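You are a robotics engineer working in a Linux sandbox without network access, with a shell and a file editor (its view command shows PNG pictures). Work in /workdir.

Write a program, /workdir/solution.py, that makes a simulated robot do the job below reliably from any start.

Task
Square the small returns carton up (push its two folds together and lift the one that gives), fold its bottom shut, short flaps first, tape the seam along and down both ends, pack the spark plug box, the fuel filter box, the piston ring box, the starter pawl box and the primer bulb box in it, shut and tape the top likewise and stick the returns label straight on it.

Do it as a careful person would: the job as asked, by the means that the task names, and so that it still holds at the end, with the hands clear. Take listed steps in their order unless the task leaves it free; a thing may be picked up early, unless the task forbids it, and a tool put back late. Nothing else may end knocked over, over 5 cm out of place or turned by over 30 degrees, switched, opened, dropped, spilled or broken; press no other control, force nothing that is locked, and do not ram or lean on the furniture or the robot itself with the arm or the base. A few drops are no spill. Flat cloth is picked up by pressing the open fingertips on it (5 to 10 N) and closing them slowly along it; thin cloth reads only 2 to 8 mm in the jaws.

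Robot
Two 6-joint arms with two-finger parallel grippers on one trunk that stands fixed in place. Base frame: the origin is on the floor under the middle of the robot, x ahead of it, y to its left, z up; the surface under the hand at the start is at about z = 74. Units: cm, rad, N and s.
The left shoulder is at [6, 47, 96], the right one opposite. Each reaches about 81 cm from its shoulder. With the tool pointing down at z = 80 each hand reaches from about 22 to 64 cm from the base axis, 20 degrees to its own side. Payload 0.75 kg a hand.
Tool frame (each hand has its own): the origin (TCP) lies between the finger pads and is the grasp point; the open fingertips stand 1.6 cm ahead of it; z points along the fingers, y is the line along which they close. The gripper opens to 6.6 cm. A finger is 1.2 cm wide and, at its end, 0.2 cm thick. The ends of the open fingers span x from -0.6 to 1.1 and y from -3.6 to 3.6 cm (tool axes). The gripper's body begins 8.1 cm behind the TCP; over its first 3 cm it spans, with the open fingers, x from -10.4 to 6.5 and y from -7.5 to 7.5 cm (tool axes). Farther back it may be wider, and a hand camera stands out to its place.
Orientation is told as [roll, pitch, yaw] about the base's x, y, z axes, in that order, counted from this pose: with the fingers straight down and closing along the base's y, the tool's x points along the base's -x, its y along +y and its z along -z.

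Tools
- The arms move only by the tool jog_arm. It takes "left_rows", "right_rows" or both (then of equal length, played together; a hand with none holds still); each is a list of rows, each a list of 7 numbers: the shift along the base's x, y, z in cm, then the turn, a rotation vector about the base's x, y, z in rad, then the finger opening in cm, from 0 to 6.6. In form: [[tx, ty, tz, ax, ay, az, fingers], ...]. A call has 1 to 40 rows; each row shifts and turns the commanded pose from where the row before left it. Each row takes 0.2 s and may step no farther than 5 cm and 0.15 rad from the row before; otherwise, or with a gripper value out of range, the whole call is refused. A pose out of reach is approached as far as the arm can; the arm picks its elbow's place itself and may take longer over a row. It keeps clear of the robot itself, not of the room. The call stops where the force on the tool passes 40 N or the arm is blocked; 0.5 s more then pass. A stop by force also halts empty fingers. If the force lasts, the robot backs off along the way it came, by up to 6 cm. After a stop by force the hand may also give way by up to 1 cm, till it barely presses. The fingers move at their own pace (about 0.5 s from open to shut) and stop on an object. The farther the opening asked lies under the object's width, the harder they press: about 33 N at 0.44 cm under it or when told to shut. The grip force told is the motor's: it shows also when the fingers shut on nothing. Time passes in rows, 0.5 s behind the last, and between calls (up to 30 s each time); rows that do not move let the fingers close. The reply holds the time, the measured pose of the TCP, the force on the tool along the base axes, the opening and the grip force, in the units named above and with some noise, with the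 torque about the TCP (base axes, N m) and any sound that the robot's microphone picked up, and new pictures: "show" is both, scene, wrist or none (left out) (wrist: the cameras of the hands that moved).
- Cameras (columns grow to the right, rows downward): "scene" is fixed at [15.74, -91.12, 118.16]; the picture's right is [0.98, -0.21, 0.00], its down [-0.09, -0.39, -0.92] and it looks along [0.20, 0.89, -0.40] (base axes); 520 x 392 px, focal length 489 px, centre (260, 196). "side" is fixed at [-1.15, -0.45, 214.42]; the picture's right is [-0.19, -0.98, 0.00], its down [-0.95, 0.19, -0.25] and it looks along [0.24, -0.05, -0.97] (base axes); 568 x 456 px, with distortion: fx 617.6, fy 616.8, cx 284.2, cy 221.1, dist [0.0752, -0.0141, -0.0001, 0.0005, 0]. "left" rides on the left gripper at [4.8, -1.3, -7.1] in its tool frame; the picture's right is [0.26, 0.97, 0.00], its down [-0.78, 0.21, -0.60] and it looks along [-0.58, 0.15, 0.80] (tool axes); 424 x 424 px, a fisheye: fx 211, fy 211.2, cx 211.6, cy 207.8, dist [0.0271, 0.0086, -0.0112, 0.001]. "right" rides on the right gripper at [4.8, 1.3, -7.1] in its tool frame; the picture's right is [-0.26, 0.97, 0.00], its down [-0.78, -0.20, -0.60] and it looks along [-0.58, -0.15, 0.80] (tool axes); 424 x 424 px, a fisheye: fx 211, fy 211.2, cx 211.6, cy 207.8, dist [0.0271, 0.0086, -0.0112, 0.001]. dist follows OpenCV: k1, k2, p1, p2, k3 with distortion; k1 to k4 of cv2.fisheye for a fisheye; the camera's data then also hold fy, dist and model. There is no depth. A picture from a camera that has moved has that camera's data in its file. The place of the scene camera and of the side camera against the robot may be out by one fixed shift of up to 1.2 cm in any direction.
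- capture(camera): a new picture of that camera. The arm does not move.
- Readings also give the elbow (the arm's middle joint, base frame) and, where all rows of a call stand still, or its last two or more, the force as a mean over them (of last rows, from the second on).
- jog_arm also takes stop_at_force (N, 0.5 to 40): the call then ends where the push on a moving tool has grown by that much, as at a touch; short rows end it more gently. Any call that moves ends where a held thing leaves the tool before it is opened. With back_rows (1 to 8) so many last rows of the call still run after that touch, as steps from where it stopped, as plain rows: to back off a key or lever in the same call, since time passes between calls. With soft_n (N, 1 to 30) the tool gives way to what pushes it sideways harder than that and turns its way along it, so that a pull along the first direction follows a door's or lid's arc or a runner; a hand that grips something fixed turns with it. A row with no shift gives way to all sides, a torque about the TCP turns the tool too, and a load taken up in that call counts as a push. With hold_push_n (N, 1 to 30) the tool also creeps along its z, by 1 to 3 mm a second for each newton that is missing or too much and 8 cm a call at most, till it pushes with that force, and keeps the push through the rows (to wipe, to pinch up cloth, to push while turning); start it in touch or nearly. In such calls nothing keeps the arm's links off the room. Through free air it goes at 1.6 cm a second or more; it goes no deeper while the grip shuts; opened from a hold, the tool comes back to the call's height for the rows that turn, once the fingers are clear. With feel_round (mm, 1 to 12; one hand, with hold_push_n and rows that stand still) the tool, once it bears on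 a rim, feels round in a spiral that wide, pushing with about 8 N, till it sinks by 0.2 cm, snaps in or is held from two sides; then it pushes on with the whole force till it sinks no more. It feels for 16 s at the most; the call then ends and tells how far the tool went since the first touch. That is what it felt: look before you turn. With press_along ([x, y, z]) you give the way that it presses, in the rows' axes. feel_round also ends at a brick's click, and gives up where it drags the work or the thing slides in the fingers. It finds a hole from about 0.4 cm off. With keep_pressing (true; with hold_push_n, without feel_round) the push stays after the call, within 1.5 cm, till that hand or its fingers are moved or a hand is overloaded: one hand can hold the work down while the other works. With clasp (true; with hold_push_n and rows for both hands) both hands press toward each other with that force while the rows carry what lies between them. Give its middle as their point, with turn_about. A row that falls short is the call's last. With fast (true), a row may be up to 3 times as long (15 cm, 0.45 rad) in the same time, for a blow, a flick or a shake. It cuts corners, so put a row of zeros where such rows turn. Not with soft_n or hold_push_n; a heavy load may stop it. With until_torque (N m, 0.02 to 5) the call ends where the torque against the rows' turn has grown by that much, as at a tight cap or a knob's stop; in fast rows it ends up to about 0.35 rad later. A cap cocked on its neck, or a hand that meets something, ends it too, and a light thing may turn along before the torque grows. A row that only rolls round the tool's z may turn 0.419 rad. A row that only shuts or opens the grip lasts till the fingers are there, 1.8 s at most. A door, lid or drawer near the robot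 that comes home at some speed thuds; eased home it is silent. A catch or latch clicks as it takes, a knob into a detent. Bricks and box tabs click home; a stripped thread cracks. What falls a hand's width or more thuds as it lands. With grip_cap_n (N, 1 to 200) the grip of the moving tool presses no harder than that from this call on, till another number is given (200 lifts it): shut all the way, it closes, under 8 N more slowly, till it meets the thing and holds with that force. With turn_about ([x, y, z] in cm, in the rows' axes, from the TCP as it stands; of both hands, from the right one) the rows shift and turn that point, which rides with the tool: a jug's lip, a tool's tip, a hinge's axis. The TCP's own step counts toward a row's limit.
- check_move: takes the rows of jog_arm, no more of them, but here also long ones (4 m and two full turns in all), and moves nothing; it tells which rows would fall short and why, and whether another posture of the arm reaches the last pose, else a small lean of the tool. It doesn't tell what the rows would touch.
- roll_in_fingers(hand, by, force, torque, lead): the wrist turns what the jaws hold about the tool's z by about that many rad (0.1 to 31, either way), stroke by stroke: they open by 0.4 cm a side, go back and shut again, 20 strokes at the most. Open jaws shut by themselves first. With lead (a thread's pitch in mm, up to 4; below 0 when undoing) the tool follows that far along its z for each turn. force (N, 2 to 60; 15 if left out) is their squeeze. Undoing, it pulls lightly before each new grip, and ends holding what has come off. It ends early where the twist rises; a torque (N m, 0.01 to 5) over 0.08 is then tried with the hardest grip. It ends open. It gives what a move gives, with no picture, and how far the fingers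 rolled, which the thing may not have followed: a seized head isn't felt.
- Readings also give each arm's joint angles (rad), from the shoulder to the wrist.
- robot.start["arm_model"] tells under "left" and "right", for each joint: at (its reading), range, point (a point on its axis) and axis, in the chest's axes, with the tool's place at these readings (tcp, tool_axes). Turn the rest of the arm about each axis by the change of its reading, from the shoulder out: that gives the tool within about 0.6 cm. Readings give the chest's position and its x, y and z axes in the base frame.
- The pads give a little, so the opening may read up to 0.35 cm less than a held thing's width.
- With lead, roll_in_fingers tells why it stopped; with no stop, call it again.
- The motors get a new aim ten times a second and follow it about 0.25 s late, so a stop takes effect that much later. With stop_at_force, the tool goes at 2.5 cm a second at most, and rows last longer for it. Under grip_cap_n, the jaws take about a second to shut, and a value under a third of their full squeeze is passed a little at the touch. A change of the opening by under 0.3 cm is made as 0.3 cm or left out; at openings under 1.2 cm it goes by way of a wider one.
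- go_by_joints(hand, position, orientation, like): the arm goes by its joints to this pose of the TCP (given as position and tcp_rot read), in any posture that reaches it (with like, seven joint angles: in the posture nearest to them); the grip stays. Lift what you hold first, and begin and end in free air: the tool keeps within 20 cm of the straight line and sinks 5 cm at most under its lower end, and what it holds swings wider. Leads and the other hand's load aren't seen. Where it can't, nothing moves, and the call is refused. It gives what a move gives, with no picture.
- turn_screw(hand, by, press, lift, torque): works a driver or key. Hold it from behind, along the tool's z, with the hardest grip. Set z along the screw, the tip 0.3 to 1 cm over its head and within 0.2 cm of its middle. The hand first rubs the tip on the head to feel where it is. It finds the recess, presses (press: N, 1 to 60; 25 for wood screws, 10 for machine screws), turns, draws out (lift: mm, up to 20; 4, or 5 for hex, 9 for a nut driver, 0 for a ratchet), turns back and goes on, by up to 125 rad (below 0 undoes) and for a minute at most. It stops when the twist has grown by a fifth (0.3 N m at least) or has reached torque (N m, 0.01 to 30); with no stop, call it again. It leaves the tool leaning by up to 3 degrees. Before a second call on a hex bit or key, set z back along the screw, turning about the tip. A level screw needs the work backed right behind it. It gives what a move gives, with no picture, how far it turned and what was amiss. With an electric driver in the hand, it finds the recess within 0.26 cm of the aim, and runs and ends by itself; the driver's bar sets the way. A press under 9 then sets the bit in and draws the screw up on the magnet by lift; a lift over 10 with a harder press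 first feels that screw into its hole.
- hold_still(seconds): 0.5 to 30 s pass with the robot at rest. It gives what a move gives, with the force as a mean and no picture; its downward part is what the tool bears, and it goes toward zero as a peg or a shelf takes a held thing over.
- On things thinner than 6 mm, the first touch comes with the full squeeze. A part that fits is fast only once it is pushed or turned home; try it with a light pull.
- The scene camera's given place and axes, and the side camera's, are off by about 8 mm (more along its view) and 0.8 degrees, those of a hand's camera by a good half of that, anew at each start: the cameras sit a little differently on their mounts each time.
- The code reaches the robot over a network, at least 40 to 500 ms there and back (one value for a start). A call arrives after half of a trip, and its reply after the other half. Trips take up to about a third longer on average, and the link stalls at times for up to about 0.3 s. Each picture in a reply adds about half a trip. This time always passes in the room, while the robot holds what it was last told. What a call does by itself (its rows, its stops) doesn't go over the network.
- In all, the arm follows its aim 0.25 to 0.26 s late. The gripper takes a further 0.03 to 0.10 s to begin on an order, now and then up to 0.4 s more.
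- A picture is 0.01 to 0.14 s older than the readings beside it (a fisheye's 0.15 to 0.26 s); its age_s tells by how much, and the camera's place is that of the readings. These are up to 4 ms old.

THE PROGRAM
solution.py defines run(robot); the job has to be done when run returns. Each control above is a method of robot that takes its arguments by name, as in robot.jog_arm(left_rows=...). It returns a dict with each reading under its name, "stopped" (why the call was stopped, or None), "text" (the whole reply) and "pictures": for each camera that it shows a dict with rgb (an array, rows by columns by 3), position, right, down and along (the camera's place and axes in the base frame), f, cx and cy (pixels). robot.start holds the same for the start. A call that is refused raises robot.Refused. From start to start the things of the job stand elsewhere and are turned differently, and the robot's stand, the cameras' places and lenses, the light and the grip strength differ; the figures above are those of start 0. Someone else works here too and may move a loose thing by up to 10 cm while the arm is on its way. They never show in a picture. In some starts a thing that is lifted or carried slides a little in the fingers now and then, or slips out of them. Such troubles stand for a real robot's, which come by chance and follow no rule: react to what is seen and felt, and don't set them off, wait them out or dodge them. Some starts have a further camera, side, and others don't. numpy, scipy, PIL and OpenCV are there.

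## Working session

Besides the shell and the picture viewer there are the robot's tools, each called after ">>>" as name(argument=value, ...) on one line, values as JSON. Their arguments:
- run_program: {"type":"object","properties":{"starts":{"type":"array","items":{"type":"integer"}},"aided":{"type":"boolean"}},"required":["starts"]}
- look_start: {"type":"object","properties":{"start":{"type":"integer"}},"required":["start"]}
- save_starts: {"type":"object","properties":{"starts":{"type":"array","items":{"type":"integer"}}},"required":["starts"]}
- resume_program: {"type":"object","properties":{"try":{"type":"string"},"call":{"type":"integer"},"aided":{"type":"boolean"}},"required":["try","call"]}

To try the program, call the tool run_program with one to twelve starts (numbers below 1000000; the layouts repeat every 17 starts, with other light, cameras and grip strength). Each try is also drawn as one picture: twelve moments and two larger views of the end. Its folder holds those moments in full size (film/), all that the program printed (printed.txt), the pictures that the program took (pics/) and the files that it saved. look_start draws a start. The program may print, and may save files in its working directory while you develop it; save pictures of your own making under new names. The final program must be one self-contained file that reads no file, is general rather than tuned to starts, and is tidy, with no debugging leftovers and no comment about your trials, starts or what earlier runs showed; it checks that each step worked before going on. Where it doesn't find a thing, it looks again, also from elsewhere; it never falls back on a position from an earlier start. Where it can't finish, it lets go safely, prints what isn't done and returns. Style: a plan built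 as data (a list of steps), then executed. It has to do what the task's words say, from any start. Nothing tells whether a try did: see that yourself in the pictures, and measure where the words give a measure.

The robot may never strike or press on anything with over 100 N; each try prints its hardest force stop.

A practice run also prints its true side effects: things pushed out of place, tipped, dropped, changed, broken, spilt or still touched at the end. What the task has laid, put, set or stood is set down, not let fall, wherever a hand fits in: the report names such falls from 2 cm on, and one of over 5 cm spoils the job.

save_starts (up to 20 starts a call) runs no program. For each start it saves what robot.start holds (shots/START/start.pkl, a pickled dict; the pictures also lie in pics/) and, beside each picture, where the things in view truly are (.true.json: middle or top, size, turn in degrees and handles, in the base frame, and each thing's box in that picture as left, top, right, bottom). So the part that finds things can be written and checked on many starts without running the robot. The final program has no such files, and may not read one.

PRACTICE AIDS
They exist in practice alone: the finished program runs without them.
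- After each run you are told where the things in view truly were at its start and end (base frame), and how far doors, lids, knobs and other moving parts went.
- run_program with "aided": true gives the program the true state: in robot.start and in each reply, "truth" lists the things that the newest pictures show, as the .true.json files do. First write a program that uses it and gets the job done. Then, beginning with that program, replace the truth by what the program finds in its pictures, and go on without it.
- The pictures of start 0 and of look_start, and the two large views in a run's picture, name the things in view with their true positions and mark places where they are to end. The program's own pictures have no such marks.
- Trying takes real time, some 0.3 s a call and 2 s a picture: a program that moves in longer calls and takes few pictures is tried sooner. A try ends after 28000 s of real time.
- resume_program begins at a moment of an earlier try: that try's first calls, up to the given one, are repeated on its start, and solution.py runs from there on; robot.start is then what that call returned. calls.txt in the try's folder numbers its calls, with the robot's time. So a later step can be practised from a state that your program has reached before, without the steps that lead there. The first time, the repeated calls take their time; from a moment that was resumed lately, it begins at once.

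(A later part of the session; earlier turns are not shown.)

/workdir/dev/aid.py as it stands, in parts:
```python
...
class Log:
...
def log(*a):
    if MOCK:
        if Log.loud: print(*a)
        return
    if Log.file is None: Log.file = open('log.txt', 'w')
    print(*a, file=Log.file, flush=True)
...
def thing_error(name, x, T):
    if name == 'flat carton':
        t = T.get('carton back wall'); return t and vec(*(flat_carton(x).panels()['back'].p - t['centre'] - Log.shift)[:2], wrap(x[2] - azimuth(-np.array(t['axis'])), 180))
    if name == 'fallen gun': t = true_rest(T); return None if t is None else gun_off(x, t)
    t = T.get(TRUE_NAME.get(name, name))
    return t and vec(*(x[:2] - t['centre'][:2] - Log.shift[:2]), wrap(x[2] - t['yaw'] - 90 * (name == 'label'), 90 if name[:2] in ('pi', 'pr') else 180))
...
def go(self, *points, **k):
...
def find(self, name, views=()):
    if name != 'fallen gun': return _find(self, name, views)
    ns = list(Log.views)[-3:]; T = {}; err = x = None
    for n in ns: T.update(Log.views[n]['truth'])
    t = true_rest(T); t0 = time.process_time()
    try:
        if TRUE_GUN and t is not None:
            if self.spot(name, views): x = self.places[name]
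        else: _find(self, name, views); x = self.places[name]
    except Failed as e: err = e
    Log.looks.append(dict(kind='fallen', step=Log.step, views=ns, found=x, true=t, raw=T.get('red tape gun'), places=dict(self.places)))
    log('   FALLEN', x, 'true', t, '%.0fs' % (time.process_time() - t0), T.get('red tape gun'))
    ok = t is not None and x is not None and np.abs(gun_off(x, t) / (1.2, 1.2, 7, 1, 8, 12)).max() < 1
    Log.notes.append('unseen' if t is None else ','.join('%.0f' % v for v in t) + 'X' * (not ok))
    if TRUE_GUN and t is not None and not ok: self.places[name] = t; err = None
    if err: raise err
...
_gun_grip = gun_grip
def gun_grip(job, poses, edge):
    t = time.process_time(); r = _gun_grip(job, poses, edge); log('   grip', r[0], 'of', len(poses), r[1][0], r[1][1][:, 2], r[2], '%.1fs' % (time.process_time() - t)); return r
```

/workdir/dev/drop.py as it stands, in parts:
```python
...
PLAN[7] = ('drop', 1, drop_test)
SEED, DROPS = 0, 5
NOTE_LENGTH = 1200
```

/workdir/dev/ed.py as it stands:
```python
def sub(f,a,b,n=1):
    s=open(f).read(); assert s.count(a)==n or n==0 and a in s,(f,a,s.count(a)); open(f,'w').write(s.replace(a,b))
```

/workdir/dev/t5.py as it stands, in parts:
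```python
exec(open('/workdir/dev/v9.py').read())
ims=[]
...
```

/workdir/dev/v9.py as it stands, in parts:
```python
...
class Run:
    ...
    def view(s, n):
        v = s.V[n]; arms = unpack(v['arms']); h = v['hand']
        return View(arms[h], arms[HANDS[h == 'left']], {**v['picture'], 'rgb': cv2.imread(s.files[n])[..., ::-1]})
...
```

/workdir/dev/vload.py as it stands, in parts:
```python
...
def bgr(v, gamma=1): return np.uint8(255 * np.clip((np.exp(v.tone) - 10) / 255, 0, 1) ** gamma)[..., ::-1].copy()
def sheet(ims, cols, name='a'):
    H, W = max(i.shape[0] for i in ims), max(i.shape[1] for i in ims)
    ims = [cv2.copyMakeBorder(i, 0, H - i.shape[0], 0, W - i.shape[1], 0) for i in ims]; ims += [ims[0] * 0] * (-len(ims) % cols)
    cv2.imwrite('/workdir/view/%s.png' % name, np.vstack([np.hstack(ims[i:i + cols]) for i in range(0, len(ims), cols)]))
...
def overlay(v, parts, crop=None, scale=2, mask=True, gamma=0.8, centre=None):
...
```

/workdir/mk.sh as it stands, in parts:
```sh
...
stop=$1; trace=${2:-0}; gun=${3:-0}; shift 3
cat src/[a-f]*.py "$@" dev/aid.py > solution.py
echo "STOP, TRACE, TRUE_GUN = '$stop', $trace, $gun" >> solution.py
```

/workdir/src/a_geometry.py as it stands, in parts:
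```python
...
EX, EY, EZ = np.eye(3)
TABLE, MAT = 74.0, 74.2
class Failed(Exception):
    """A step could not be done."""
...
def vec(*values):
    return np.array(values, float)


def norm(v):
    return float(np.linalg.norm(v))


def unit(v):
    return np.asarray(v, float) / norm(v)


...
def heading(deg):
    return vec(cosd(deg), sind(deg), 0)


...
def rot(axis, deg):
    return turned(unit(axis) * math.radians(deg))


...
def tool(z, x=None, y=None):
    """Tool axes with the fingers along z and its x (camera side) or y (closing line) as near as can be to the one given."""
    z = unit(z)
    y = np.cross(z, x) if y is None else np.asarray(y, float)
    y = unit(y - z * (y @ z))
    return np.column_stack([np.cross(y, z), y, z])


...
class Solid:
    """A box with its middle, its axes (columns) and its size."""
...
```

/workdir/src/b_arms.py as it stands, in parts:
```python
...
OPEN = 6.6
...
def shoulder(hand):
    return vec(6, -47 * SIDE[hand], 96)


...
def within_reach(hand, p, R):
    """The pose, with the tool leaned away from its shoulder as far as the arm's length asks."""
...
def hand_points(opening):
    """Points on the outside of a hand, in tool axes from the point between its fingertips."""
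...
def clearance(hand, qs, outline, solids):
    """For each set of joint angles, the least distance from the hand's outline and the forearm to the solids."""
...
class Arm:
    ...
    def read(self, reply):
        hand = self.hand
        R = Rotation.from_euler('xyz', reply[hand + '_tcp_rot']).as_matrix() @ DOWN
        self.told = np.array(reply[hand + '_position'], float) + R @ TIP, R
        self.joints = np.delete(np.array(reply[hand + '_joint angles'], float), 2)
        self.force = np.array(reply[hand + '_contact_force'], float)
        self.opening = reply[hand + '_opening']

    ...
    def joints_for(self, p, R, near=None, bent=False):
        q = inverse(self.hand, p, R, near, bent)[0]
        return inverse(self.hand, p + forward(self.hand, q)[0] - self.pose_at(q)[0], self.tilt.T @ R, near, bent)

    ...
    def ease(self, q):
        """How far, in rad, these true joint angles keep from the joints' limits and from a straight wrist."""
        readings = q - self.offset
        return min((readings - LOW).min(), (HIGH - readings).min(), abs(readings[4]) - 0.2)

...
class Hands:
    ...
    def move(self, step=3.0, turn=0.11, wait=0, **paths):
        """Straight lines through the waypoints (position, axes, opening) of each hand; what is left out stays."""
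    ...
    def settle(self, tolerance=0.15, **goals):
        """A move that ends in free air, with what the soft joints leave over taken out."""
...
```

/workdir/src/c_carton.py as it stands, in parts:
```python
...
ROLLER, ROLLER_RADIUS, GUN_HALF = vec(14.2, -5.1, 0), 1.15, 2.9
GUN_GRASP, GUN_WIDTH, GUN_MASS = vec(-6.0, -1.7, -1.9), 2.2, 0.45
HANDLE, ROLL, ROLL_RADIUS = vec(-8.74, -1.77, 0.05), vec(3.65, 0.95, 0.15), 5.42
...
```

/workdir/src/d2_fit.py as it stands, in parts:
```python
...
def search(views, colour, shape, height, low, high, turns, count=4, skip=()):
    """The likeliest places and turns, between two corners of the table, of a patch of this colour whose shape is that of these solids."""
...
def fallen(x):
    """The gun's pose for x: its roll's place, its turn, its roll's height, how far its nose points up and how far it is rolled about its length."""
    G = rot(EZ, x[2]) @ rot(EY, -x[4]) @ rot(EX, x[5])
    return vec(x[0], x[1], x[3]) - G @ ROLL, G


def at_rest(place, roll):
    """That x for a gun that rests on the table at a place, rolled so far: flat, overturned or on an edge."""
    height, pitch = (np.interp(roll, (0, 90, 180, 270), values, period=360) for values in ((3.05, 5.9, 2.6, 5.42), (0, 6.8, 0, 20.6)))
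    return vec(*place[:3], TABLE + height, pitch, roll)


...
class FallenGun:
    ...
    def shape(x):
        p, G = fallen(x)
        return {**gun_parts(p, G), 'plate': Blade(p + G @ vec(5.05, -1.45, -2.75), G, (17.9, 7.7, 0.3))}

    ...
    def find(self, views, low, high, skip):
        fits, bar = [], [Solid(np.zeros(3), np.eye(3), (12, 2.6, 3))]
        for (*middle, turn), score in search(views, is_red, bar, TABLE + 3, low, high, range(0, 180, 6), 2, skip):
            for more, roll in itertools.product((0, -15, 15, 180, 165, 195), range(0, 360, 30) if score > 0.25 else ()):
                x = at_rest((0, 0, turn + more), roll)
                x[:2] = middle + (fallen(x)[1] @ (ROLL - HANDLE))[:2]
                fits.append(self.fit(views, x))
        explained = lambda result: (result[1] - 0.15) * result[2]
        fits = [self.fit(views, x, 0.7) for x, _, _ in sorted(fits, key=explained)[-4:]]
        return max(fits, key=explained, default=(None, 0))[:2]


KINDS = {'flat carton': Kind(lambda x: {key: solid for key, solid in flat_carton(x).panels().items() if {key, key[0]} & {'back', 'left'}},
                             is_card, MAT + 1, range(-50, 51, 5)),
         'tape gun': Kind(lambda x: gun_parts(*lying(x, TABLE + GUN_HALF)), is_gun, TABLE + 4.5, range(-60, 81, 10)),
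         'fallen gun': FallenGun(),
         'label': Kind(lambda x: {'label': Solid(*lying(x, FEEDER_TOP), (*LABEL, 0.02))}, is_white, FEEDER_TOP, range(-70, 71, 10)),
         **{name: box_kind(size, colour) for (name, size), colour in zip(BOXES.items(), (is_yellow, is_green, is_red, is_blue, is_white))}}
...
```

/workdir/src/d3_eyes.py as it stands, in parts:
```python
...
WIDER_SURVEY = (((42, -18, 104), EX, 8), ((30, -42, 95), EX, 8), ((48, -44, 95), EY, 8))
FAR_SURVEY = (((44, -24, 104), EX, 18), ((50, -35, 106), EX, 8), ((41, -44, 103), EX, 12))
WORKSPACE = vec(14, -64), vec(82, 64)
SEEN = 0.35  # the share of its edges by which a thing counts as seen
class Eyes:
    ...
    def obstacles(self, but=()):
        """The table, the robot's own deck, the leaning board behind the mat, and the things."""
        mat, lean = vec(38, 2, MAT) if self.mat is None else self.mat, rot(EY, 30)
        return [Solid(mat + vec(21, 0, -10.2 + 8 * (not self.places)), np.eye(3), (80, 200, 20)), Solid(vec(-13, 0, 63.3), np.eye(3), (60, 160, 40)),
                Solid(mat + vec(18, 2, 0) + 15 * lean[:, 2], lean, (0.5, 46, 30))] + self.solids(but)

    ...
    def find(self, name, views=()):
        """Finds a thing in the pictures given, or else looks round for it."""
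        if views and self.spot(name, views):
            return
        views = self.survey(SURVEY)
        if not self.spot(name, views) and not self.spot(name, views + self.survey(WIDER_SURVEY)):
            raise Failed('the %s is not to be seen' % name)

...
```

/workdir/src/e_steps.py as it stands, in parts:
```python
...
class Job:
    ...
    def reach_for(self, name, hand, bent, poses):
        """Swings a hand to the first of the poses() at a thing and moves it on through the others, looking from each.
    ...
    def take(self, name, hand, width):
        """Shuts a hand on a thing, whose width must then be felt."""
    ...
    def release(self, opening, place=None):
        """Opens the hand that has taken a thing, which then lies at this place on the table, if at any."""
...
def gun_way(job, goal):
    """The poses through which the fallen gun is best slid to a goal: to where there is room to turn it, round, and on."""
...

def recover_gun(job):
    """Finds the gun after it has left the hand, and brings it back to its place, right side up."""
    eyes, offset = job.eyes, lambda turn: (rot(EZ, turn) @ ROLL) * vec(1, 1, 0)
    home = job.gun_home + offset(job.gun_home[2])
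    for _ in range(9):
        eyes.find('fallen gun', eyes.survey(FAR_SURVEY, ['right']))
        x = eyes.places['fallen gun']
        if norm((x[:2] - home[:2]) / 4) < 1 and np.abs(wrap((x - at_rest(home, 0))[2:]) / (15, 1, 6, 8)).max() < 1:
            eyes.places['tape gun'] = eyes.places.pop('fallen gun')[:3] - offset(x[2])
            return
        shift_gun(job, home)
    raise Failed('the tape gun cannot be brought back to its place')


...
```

View /workdir/view/a.png

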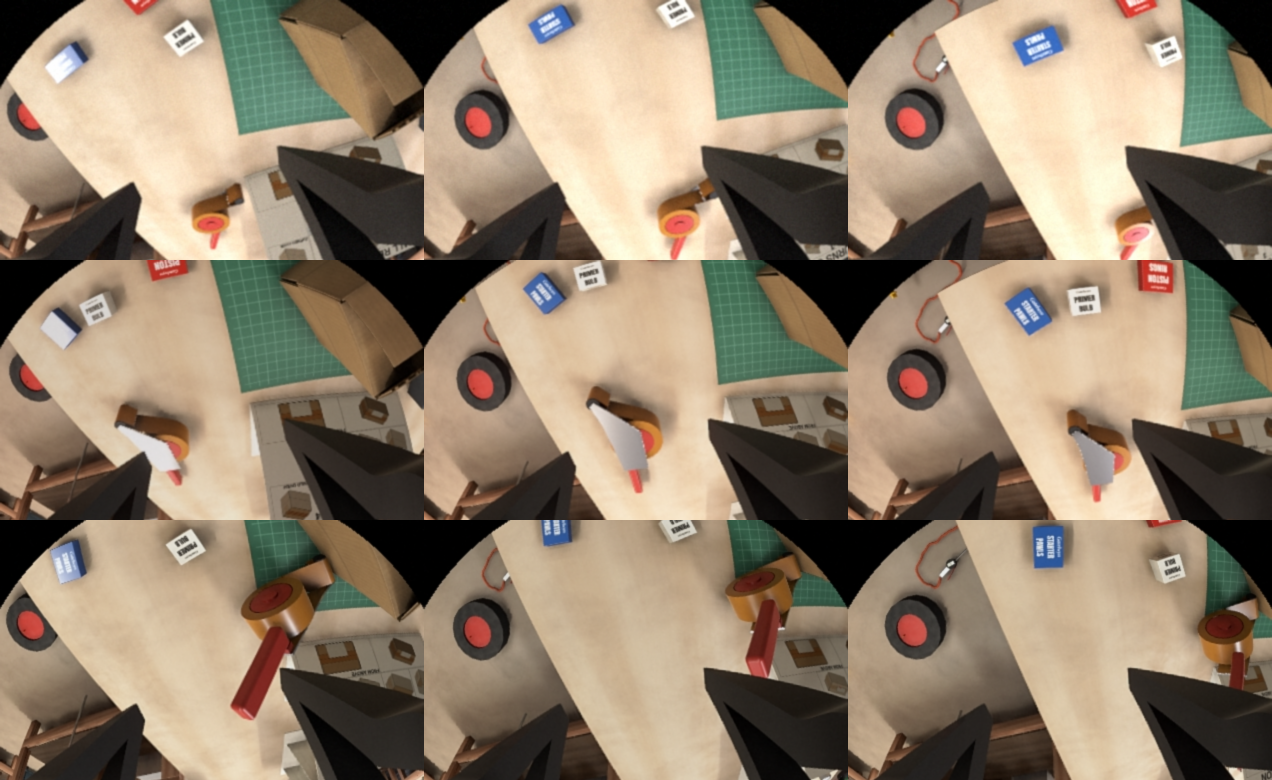

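View /workdir/view/b.png

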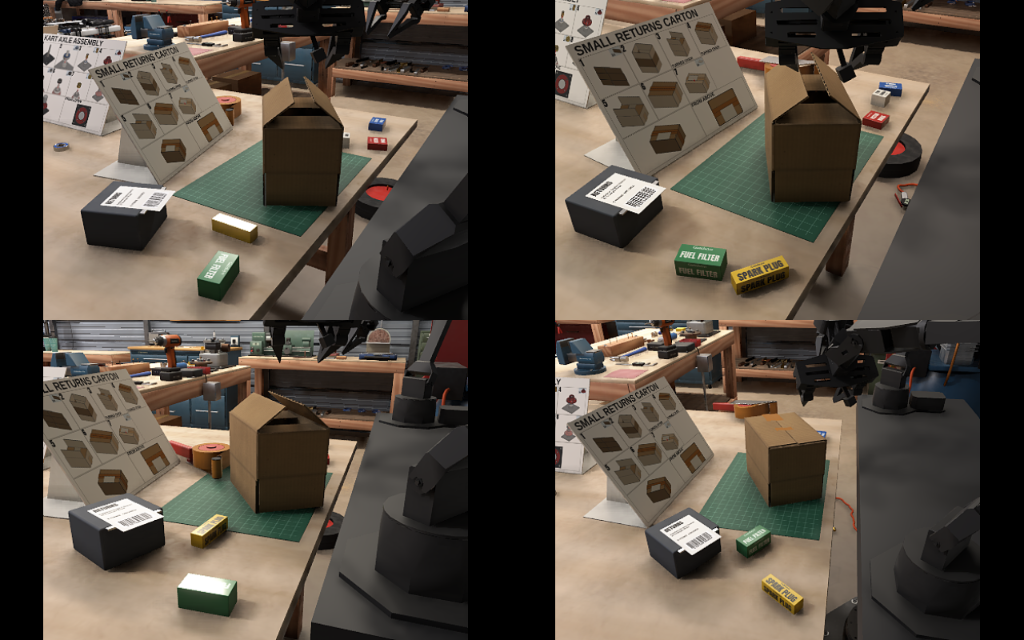

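```bash
cd /workdir && python - <<'EOF'
exec(open('dev/ed.py').read())
f='src/e_steps.py'
s=open(f).read()
a=s.index('def gun_grip('); b=s.index('def recover_gun(')
s=s[:a]+'''def gun_grip(job, poses, part):
    """How the hand best takes a part of the fallen gun from above to lead it through these poses, if it can at all.
    Tells how many of them it gets through, the hand's pose in the gun's axes and the bend of its wrist."""
    arm, (p, G), others, options = job.hands['right'], poses[0], job.obstacles(['fallen gun'])[1:], []
    parts = KINDS['fallen gun'].shape(job.eyes.places['fallen gun'])
    beside = [parts[name] for name in {'handle': ('roll', 'plate'), 'roll': ('handle',), 'roller': ('roll',)}[part]]
    middle = parts[part].p
    closing = {'handle': G[:, 1], 'roll': G[:, 2], 'roller': unit(np.cross(EZ, middle - shoulder('right')))}[part]
    down = unit(closing * closing[2] - EZ)
    places = {'handle': [middle + u * G[:, 0] + 1.2 * down for u in (2.7, -0.5, -4)], 'roll': [middle - 0.25 * closing - 3.4 * down], 'roller': [middle]}[part]
    for at, lean, skew, side, bent in itertools.product(places, (0, -20, 20, -40, 40, -55, 55), (0, -12, 12, -24, 24), (-1, 1), (False, True)):
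        R = rot(np.cross(closing, down), skew) @ tool(rot(closing, lean) @ down, y=side * closing)
        inside, qs = (G.T @ (at - p), G.T @ R), []
        for pose in [(at - 8 * R[:, 2], R)] + [(a + A @ inside[0], A @ inside[1]) for a, A in poses]:
            q, margin = arm.joints_for(*pose, qs[-1] if qs else None, bent and not qs)
            if min(margin, arm.ease(q)) < 0.03 or qs and np.abs(q - qs[-1]).max() > 0.7:
                break
            qs.append(q)
        if len(qs) > 3 and clearance('right', qs[:2], hand_points(5), beside).min() > 0:
            count = np.argmin(np.r_[clearance('right', qs, hand_points(5)[::2], others) > 0.3, False]) - 1
            options += [(count - abs(lean) / 40 - abs(skew) / 3 - norm(at - p) / 8 - bent / 2, count, inside, bent)] * int(count > 2)
    return max(options, key=lambda option: option[0], default=())[1:]


def lead_gun(job, part, way, rolling=()):
    """Takes the fallen gun by a part, slides it as far as can be along its way(), rolls it if it gets to the end, and lets go.
    Tells whether the hand could get at that part."""
    def hand_at(pose, back=0):
        return pose[0] + pose[1] @ (inside[0] - back * inside[1][:, 2]), pose[1] @ inside[1]

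    H, grip, on_edge = job.hands, gun_grip(job, [*way(), *rolling], part), part == 'roll'
    if not grip:
        return False
    count, inside, bent = grip
    if job.reach_for('fallen gun', 'right', bent, lambda: [(*hand_at(fallen(job.eyes.places['fallen gun']), 8), OPEN)]):
        poses = way()
        poses, rolling = poses[:count], rolling if count > len(poses) + 6 else ()
        H.settle(right=(*hand_at(poses[0], 3.5), OPEN if on_edge else 5), step=1.5)
        H.move(right=hand_at(poses[0]), step=1.0, wait=1)
        job.take('fallen gun', 'right', 5.45 if on_edge else GUN_WIDTH)
        H.move(right=[hand_at(pose) for pose in (*((p + 1.2 * on_edge * EZ, G) for p, G in poses), poses[-1], *rolling)], step=1.2, turn=0.07, wait=1)
        job.release(OPEN)
        p, R = H['right'].aim
        H.move(right=[(p - 5 * R[:, 2],), within_reach('right', p - 5 * R[:, 2] + 10 * EZ, tool(R[:, 2] - 0.6 * EZ, y=R[:, 1]))], step=2)
    return True


def shift_gun(job, home):
    """Slides the fallen gun toward its own place and, unless it lies right side up, rolls it on there by a quarter turn.
    Where the hand cannot take it for that, it is towed nearer by its roller."""
    def towed():
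        p, G = fallen(job.eyes.places['fallen gun'])
        return [(p + share * (home - p - G @ ROLLER - (12, 4, 0)) * vec(1, 1, 0), G) for share in np.linspace(0, 1, 12)]

    quarters = round(job.eyes.places['fallen gun'][5] / 90) % 4
    on_edge = quarters % 2
    goal, along = at_rest(home + (0, 7 * on_edge, 0), 90 * quarters), heading(home[2])
    (p, G), rim = fallen(goal), vec(*goal[:2], TABLE) + np.cross(along, EZ) * (2.7 if on_edge else ROLL_RADIUS)
    rolling = [(rim + rot(along, angle) @ (p - rim), rot(along, angle) @ G) for angle in np.linspace(0, 60 if on_edge else 80, 9) if quarters]
    if not lead_gun(job, 'roll' if on_edge else 'handle', lambda: gun_way(job, goal), rolling) and not lead_gun(job, 'roller', towed):
        raise Failed('the fallen gun lies out of reach')


'''+s[b:]
open(f,'w').write(s)
sub('src/d3_eyes.py','WORKSPACE = vec(14, -64), vec(82, 64)','WORKSPACE = vec(14, -64), vec(96, 64)')
sub('dev/aid.py',"log('   grip', r[0], 'of', len(poses), r[1][0], r[1][1][:, 2], r[2], '%.1fs' % (time.process_time() - t)); return r","log('   grip', edge, r and (r[0], 'of', len(poses), r[1][0], r[1][1][:, 2], r[2]), '%.1fs' % (time.process_time() - t)); return r")
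EOF
cat > dev/t6.py <<'EOF'
exec(open('/workdir/dev/v9.py').read())
import sys
np.set_printoptions(precision=1)
ims=[]
for a in sys.argv[1:]:
    run,st,k=map(int,a.split(':')); r=Run(run,st); l=[l for l in r.looks if l['kind']=='fallen'][k]
    vs=[r.view(n) for n in l['views'][:3]]; t=time.time()
    skip=[s for n,x in l['places'].items() if 'gun' not in n for s in KINDS[n].shape(x).values()]
    K=KINDS['fallen gun']; x,s=K.find(vs,vec(14,-64),vec(96,64),skip); print(a,x,s,time.time()-t)
    print(search(vs, is_red, [Solid(np.zeros(3), np.eye(3), (12, 2.6, 3))], TABLE + 3, vec(14,-64),vec(96,64), range(0, 180, 6), 3, skip))
    ims+=[overlay(v,x is not None and K.shape(x),scale=1,mask=False)[:270] for v in vs]
sheet(ims,3)
EOF
python dev/t6.py 66:2:-3 66:5:-3 66:1:-1
```

```text
66:2:-3 [ 79.3 -25.4 143.9  79.8  12.2 102.8] 0.16561852395534515 8.1331205368042
[(array([ 90. , -31.2, 162. ]), np.float64(0.35369396370007655)), (array([ 90.4, -35.2,  66. ]), np.float64(0.2721498640837703)), (array([ 94., -32.,  24.]), np.float64(0.22346962593902894))]
66:5:-3 [ 69.6 -39.3 175.5  76.6   3.1 176.7] 0.45621445775032043 9.804206848144531
[(array([ 84.8, -43.2, 174. ]), np.float64(0.5953266877028325)), (array([ 80.8, -42.8, 174. ]), np.float64(0.497933300394305)), (array([ 69.6, -37.2, 174. ]), np.float64(0.29189820108320674))]
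66:1:-1 [ 59.7  -9.9 149.4  77.1   1.8  -0.6] 0.5034742951393127 7.492494821548462
[(array([ 72.8, -15.2, 162. ]), np.float64(0.7623575032569762)), (array([ 76.8, -16.4, 162. ]), np.float64(0.5756081754964707)), (array([ 60. ,  -8.4, 108. ]), np.float64(0.32280944077148876))]
```

```bash
cd /workdir && python - <<'EOF'
exec(open('dev/ed.py').read())
sub('src/d3_eyes.py', "((41, -44, 103), EX, 12))", "((41, -44, 103), EX, 12), ((62, -32, 106), EX, 35))")
sub('src/d2_fit.py', 'range(0, 180, 6), 2, skip)', 'range(0, 180, 6), 3, skip)')
sub('dev/aid.py', "ns = list(Log.views)[-3:]", "ns = list(Log.views)[-4:]")
EOF
sed -i 's/SEED, DROPS = 0, 5/SEED, DROPS = 0, 3/' dev/drop.py; ./mk.sh tape1 0 1 dev/drop.py; grep "== long1" runs/066_start[1-6]/log.txt
```

```text
runs/066_start1/log.txt:== long1: call 119 t368
runs/066_start2/log.txt:== long1: call 121 t352
runs/066_start3/log.txt:== long1: call 119 t338
runs/066_start4/log.txt:== long1: call 124 t356
runs/066_start5/log.txt:== long1: call 118 t339
runs/066_start6/log.txt:== long1: call 117 t337
```

>>> resume_program(try="066_start5", call=118, aided=true)

```text
start 5: the program ran to its end; ended at 1228 s after 327 calls; force stops 0; side effects: none; picture: runs/067_start5/film.png
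truly, at the start (base frame, cm): small returns carton middle [48.0, 1.0, 74.4], turned -115.0 degrees; spark plug box middle [34.9, 33.7, 75.3], turned -127.0 degrees; small returns carton inside top [44.0, 2.9, 82.0], turned -115.0 degrees; fuel filter box middle [44.3, 36.3, 75.7], turned -160.0 degrees; piston ring box middle [35.0, -25.8, 75.0], turned -96.0 degrees; starter pawl box middle [37.1, -46.1, 75.2], turned 17.0 degrees; primer bulb box middle [37.5, -38.0, 75.6], turned 86.0 degrees; returns label middle [61.9, 33.6, 81.5], turned -85.0 degrees; small returns carton left bottom flap middle [41.9, 7.8, 75.0], turned to 0.0 degrees (shut 90.0, open 0.0); small returns carton back bottom flap middle [33.6, -8.8, 75.3], turned to 0.0 degrees (shut 90.0, open 0.0); small returns carton right bottom flap middle [32.4, -12.1, 74.6], turned to -0.0 degrees (shut 90.0, open 0.0); small returns carton front bottom flap middle [40.0, 4.8, 74.4], turned to 0.0 degrees (shut 90.0, open 0.0); small returns carton back wall middle [41.6, -12.6, 75.3], turned to 178.0 degrees (shut 90.0, open 0.0); small returns carton left wall middle [49.5, 4.2, 75.0], turned to 2.0 degrees (shut 90.0, open 0.0); small returns carton back top flap middle [49.6, -16.4, 75.3], turned to 0.0 degrees (shut 90.0, open 0.0); small returns carton left top flap middle [57.2, 0.5, 75.0], turned to 0.0 degrees (shut 90.0, open 0.0)
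truly, at the end (base frame, cm): small returns carton middle [34.9, -0.1, 86.8], turned -56.0 degrees; spark plug box middle [34.9, 33.7, 75.3], turned -127.0 degrees; small returns carton inside top [41.2, 4.1, 91.3], turned -56.0 degrees; fuel filter box middle [44.3, 36.3, 75.7], turned -160.0 degrees; piston ring box middle [35.0, -25.8, 75.0], turned -96.0 degrees; starter pawl box middle [34.2, -46.8, 75.2], turned 5.0 degrees; primer bulb box middle [37.3, -39.7, 75.6], turned 70.0 degrees; returns label middle [61.9, 33.6, 81.5], turned -85.0 degrees; small returns carton left bottom flap middle [37.2, 9.9, 91.6], turned to 89.0 degrees (shut 90.0, open 0.0); small returns carton left wall middle [35.3, 13.2, 86.8], turned to 87.4 degrees (shut 90.0, open 0.0); small returns carton front bottom flap middle [37.4, 1.6, 94.2], turned to 53.2 degrees (shut 90.0, open 0.0); small returns carton back bottom flap middle [45.5, 6.1, 94.2], turned to 53.3 degrees (shut 90.0, open 0.0); small returns carton right bottom flap middle [45.6, -2.2, 91.3], turned to 93.0 degrees (shut 90.0, open 0.0); small returns carton right wall middle [47.6, -5.5, 86.8], turned to 87.4 degrees (shut 90.0, open 0.0); small returns carton back wall middle [48.0, 7.8, 86.8], turned to 92.6 degrees (shut 90.0, open 0.0); small returns carton left top flap middle [35.3, 13.2, 78.4], turned to 0.0 degrees (shut 90.0, open 0.0)
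truly, parts that move: small returns carton left bottom flap turns from 90 (shut) to 0 (open) degrees: 0 at the start, 0 to 145.4 on the way, 89 at the end; small returns carton back bottom flap turns from 90 (shut) to 0 (open) degrees: 0 at the start, 0 to 90.3 on the way, 53.3 at the end; small returns carton right bottom flap turns from 90 (shut) to 0 (open) degrees: -0 at the start, -0 to 153.3 on the way, 93 at the end; small returns carton front bottom flap turns from 90 (shut) to 0 (open) degrees: 0 at the start, 0 to 90.3 on the way, 53.2 at the end; small returns carton back wall turns from 90 (shut) to 0 (open) degrees: 178 at the start, 47.5 to 178 on the way, 92.6 at the end; small returns carton left wall turns from 90 (shut) to 0 (open) degrees: 2 at the start, 2 to 132.5 on the way, 87.4 at the end; small returns carton back top flap turns from 90 (shut) to 0 (open) degrees: 0 at the start, -0.5 to 1.8 on the way, 0.6 at the end; small returns carton left top flap turns from 90 (shut) to 0 (open) degrees: 0 at the start, 0 to 0 on the way, 0 at the end
resumed after long1 True
Trying to drop: not recovered.

GAVE UP tape1 #443: || between; 57,-42,-177,77,4,-179; 59,-40,-177,77,3,178; #171 stopped in row 5 (right hand): the held thing left the tool; ; F stopped in row 5 (right hand): the held ; 63,-39,177,77,3,178; 62,-37,139,77,4,-179; F the right hand cannot get there; 58,-33,-34,79,21,-90; 62,-33,-12,77,-0,0; 63,-30,9,77,0,-0; || wall; 49,-30,104,77,4,-179; 57,-40,29,79,21,-90; 62,-34,-18,77,0,-0; 62,-30,9,77,0,-0; || reared; unseen; F the fallen gun is not to be seen; unseen; F the fallen gun is not to be seen; unseen; F the fallen gun is not to be seen END tape1 #445 t1228
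```

```bash
cd /workdir && grep -n "grip\|RAISED\|DROP\|RECOV\|FALLEN" runs/067_start5/log.txt | cut -c1-170; grep -n -B12 -A3 "#171 t" runs/067_start5/log.txt | cut -c1-200; cat > dev/t7.py <<'EOF'
exec(open('/workdir/dev/v9.py').read())
r=Run(67,5); l=[l for l in r.looks if l['kind']=='fallen'][-3]
sheet([bgr(r.view(n))[:280] for n in l['views'][:4]],2,'a')
EOF
python dev/t7.py
```

```text
29:-- DROP between 132
46:   FALLEN [ 56.6 -41.6 182.8  76.8   3.3 177.9] true [  56.6  -41.6 -177.3   76.8    3.9 -178.9] 26s {'name': 'red tape gun', 'centre': [60.0, -42.1, 76.7], 'size': [3
47:   grip handle (np.int64(3), 'of', 36, array([-9.3, -1.8,  1.2]), array([-0.4, -0. ,  0.9]), False) 0.3s
67:   FALLEN [ 59.5 -39.5 183.1  76.8   3.4 176.7] true [  59.4  -39.6 -177.    76.8    3.3  177.7] 26s {'name': 'red tape gun', 'centre': [62.8, -40.1, 76.7], 'size': [3
68:   grip handle () 0.3s
69:   grip roller (np.int64(12), 'of', 12, array([14.2, -5.1,  0. ]), array([-0.1, -0.1,  1. ]), False) 0.4s
81:   RAISED #173 ('stopped in row 5 (right hand): the held thing left the tool; the commanded pose is now the measured one',) play:431 < move:470 < lead_gun:1823 < shift
95:   FALLEN [ 62.9 -38.7 177.3  76.8   3.2 177.4] true [ 62.8 -38.8 176.9  76.8   3.3 177.7] 27s {'name': 'red tape gun', 'centre': [66.1, -39.7, 76.7], 'size': [30.7, 1
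96:   grip handle () 0.2s
97:   grip roller (np.int64(12), 'of', 12, array([14.2, -5.1,  0. ]), array([-0.1, -0. ,  1. ]), False) 0.4s
116:   FALLEN [ 62.4 -36.5 139.7  76.7   4.1 176.3] true [  62.2  -36.7  139.2   76.8    3.9 -178.9] 23s {'name': 'red tape gun', 'centre': [64.0, -39.5, 76.7], 'size': [
117:   grip handle (np.int64(28), 'of', 29, array([-9.3, -1.8,  1.2]), array([-0.4,  0. ,  0.9]), False) 0.4s
135:   RAISED #211 ('the right hand cannot get there',) solve:482 < solve:2279 < move:467 < lead_gun:1826 < shift_gun:1842 < recover_gun:1856
151:   FALLEN [ 58.4 -33.1 327.   79.2  20.1 269.9] true [ 58.3 -33.1 -33.8  79.3  20.6 -90. ] 23s {'name': 'red tape gun', 'centre': [54.8, -30.9, 78.9], 'size': [30.7, 
152:   grip roll (np.int64(22), 'of', 22, array([ 4.8, -2.2, -0.1]), array([-0.,  1.,  0.]), False) 0.4s
172:   FALLEN [ 62.4 -32.7 348.1  77.1  -0.2 360.3] true [ 62.4 -32.8 -12.1  77.1  -0.    0. ] 23s {'name': 'red tape gun', 'centre': [58.3, -32.7, 76.9], 'size': [30.7, 
173:   grip handle (np.int64(6), 'of', 6, array([-6. , -1.8, -1.1]), array([ 0., -0., -1.]), False) 0.6s
193:   FALLEN [ 62.5 -30.1   9.5  77.1   0.8  -0.3] true [ 62.6 -30.2   8.8  77.    0.   -0. ] 24s {'name': 'red tape gun', 'centre': [58.8, -31.4, 76.9], 'size': [30.7, 
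200:-- RECOVERED 258
234:-- DROP wall 278
251:   FALLEN [ 48.9 -30.2 104.9  76.9   3.6 177.4] true [  48.9  -30.2  104.    76.8    3.9 -178.9] 26s {'name': 'red tape gun', 'centre': [48.5, -33.7, 76.7], 'size': [
252:   grip handle (np.int64(32), 'of', 32, array([-6.1, -1.8,  1.2]), array([-0.1,  0. ,  1. ]), False) 1.3s
273:   FALLEN [ 57.1 -39.9  29.   79.5  20.4 269.8] true [ 57.1 -39.8  28.9  79.3  20.6 -90. ] 25s {'name': 'red tape gun', 'centre': [53.6, -41.5, 78.9], 'size': [30.7, 
274:   grip roll (np.int64(21), 'of', 21, array([ 4.8, -2.2, -0.1]), array([-0.,  1.,  0.]), False) 0.3s
295:   FALLEN [ 62.1 -33.5 342.3  77.3  -0.2   1. ] true [ 62.2 -33.6 -18.1  77.    0.   -0. ] 21s {'name': 'red tape gun', 'centre': [58.1, -33.1, 76.9], 'size': [30.7, 
296:   grip handle (np.int64(6), 'of', 6, array([-6. , -1.8, -1.1]), array([ 0., -0., -1.]), False) 0.6s
315:   FALLEN [ 62.4 -29.9   9.5  77.1   0.1  -0.1] true [ 62.4 -30.    9.2  77.    0.   -0. ] 20s {'name': 'red tape gun', 'centre': [58.6, -31.3, 76.9], 'size': [30.7, 
322:-- RECOVERED 348
355:-- DROP reared 363
389:   RAISED #393 ('the fallen gun is not to be seen',) find:1187 < find:2503 < recover_gun:1851 < drop_test:2236 < execute:2203 < run:2466
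390:   FALLEN None true None 46s None
420:   RAISED #418 ('the fallen gun is not to be seen',) find:1187 < find:2503 < recover_gun:1851 < drop_test:2236 < execute:2203 < run:2466
421:   FALLEN None true None 45s None
451:   RAISED #443 ('the fallen gun is not to be seen',) find:1187 < find:2503 < recover_gun:1851 < drop_test:2236 < execute:2203 < run:2466
452:   FALLEN None true None 45s None
454:   RAISED #443 ('not recovered',) drop_test:2238 < execute:2203 < run:2466 < <module>:74 < _run_code:88 < _run_module_as_main:203
65-#164 view right
66-   spot -> True 26.4s
67-   FALLEN [ 59.5 -39.5 183.1  76.8   3.4 176.7] true [  59.4  -39.6 -177.    76.8    3.3  177.7] 26s {'name': 'red tape gun', 'centre': [62.8, -40.1, 76.7], 'size': [30.7, 12.5, 5.8], 'yaw': -177.0
68-   grip handle () 0.3s
69-   grip roller (np.int64(12), 'of', 12, array([14.2, -5.1,  0. ]), array([-0.1, -0.1,  1. ]), False) 0.4s
70-#165 t465 jog r[ 49.  -46.1  85.2] e[-0.3 -0.   0. ] r0 F[0 0 2] o6.55  
71-#166 view right
72-   THING fallen gun [ 59.5 -39.5 183.1  76.8   3.4 176.7] -> [ 59.4 -39.5 182.7  77.    3.7 177.4] error [-0.   0.1 -0.3  0.2  0.4 -0.3]
73-#167 t466 jog r[ 49.4 -46.   81.1] e[0.2 0.  0.1] r1 F[3 0 2] o5.03  
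74-#168 t467 jog r[ 49.1 -46.   81. ] e[-0.1  0.  -0. ] r0 F[ 2 -1  1] o5.03  
75-#169 t469 jog r[ 49.1 -46.1  77.5] e[-0.1 -0.  -0. ] r0 F[0 0 3] o5.03  
76-#170 t471 jog r[ 49.1 -46.1  77.5] e[-0.1 -0.  -0.1] r0 F[0 0 2] o2.37  
77:#171 t473 jog r[ 49.3 -41.8  77.5] e[-0.9 -8.  -0. ] r1 F[ 0  0 -1] o0.00 stopped in row 5 (right hand): the held thing left the tool; the commanded pose is now the measured one 
78-  * #171 stopped in row 5 (right hand): the held thing left the tool; 
79-#172 t474 go_ l[ 31.8  21.8 106. ] e[-0.1 -0.1  0.1] r0 F[-3  1 -2] o6.59  
80-#173 t474 go_ r[ 49.3 -41.9  77.5] e[-0.9 -8.1 -0. ] r1 F[ 4  0 -2] o0.00  
```

View /workdir/view/a.png

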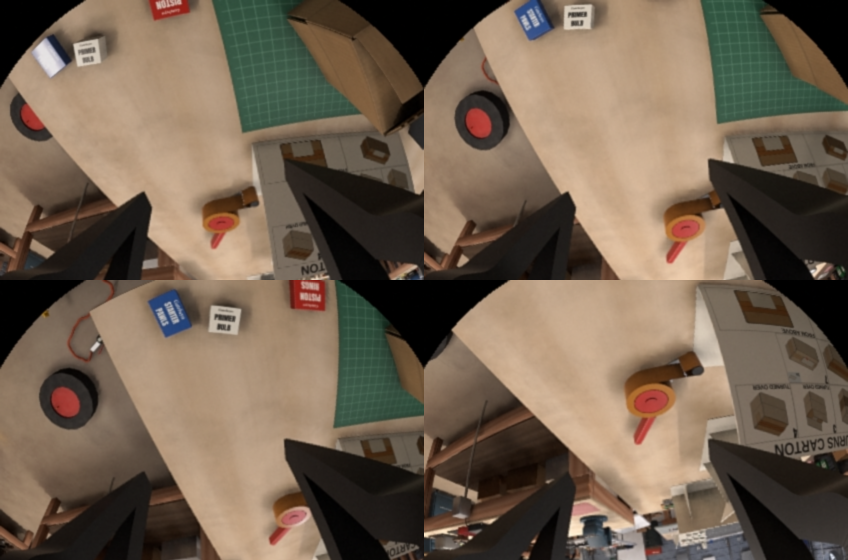

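```bash
cd /workdir
grep -h "moved " runs/06[1236]_*/log.txt | head -20; for f in runs/06[123]_*/log.txt; do grep -l "\* moved" $f; done; grep -n "THING fuel\|grasp\|RAISED\|places\|mat \[" runs/063_start42/log.txt | cut -c1-420 | head -24
```

```text
  * moved flat c [ 0.3 -0.  -0.9]
  * moved flat c [ 0.3 -0.  -0.9]
  * moved flat c [ 0.2  0.  -1. ]
  * moved flat c [ 0.2 -0.  -0.9]
  * moved flat c [ 0.2  0.  -0.2]
  * moved flat c [ 0.2  0.  -0.9]
  * moved flat c [ 0.2  0.  -1.1]
  * moved tape g [ -0.5   1.8 -25.6]
  * moved fuel f [ 7.1 -1.7 -1.5]
  * moved spark  [ 7.1  0.5 -1.7]
  * moved label [ 2.8 -1.2  0.9]
runs/063_start40/log.txt
runs/063_start42/log.txt
runs/063_start47/log.txt
runs/063_start49/log.txt
40:   mat [42.1  5.9 74.2] shift [ 0.1 -0.   0. ] {'flat carton': array([43.5,  4.1, 12.2]), 'tape gun': array([ 53.5, -26. ,  10. ]), 'label': array([58.4, 35.8, 20.4]), 'spark plug box': array([ 28.7,  40.1, 114.4]), 'fuel filter box': array([ 43.3,  37. , 134.6]), 'piston ring box': array([ 30.3, -23. ,  79.8]), 'starter pawl box': array([ 29.2, -30.6,  12.8]), 'primer bulb box': array([ 32. , -41.2, 163.5])} {'fl
41:  * mat [42.  6.]
475:   grasp ('left', (180, 24, 0), False, 4.6) 0.3s
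509:   grasp ('left', (0, 24, 0), False, 5.8) 0.3s
513:   THING fuel filter box [ 43.3  37.  134.6] -> [ 43.2  37.  134.3] error [-0.   0.1  0.3]
525:   THING fuel filter box [ 43.2  37.  134.3] -> [ 50.3  35.3 132.8] error [-0.1 -0.  -0.2]
527:   grasp ('left', (180, 30, 0), False, 5.8) 0.3s
531:   THING fuel filter box [ 50.3  35.3 132.8] -> [ 50.4  35.4 132.9] error [-0.   0.  -0.1]
536:   RAISED #378 ('stopped in row 4 (left hand): the force on the tool passed its limit at 40 N (the readings are from after the stop); the commanded pose is now the measured one',) play:410 < move:449 < settle:518 < reach_for:1244 < take_box:1845 < pack_box:1873
544:   grasp ('left', (180, 30, 0), False, 5.8) 0.3s
548:   THING fuel filter box [ 50.4  35.4 132.9] -> [ 50.3  35.4 133. ] error [-0.1  0.   0. ]
553:   RAISED #387 ('stopped in row 4 (left hand): the force on the tool passed its limit at 40 N (the readings are from after the stop); the commanded pose is now the measured one',) play:410 < move:449 < settle:518 < reach_for:1244 < take_box:1845 < pack_box:1873
561:   grasp ('left', (180, 30, 0), False, 5.1) 0.3s
565:   THING fuel filter box [ 50.3  35.4 133. ] -> [ 50.4  35.4 132.8] error [ 0.   0.  -0.2]
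570:   RAISED #396 ('stopped in row 4 (left hand): the force on the tool passed its limit at 42 N (the readings are from after the stop); the commanded pose is now the measured one',) play:410 < move:449 < settle:518 < reach_for:1244 < take_box:1845 < pack_box:1873
578:   grasp ('left', (180, 30, 0), False, 5.8) 0.4s
582:   THING fuel filter box [ 50.4  35.4 132.8] -> [ 50.3  35.4 132.7] error [-0.1  0.1 -0.3]
587:   RAISED #405 ('stopped in row 4 (left hand): the force on the tool passed its limit at 42 N (the readings are from after the stop); the commanded pose is now the measured one',) play:410 < move:449 < settle:518 < reach_for:1244 < take_box:1845 < pack_box:1873
595:   grasp ('left', (180, 30, 0), False, 5.1) 0.4s
599:   THING fuel filter box [ 50.3  35.4 132.7] -> [ 50.3  35.3 132.4] error [-0.1 -0.  -0.6]
604:   RAISED #414 ('stopped in row 4 (left hand): the force on the tool passed its limit at 42 N (the readings are from after the stop); the commanded pose is now the measured one',) play:410 < move:449 < settle:518 < reach_for:1244 < take_box:1845 < pack_box:1873
```

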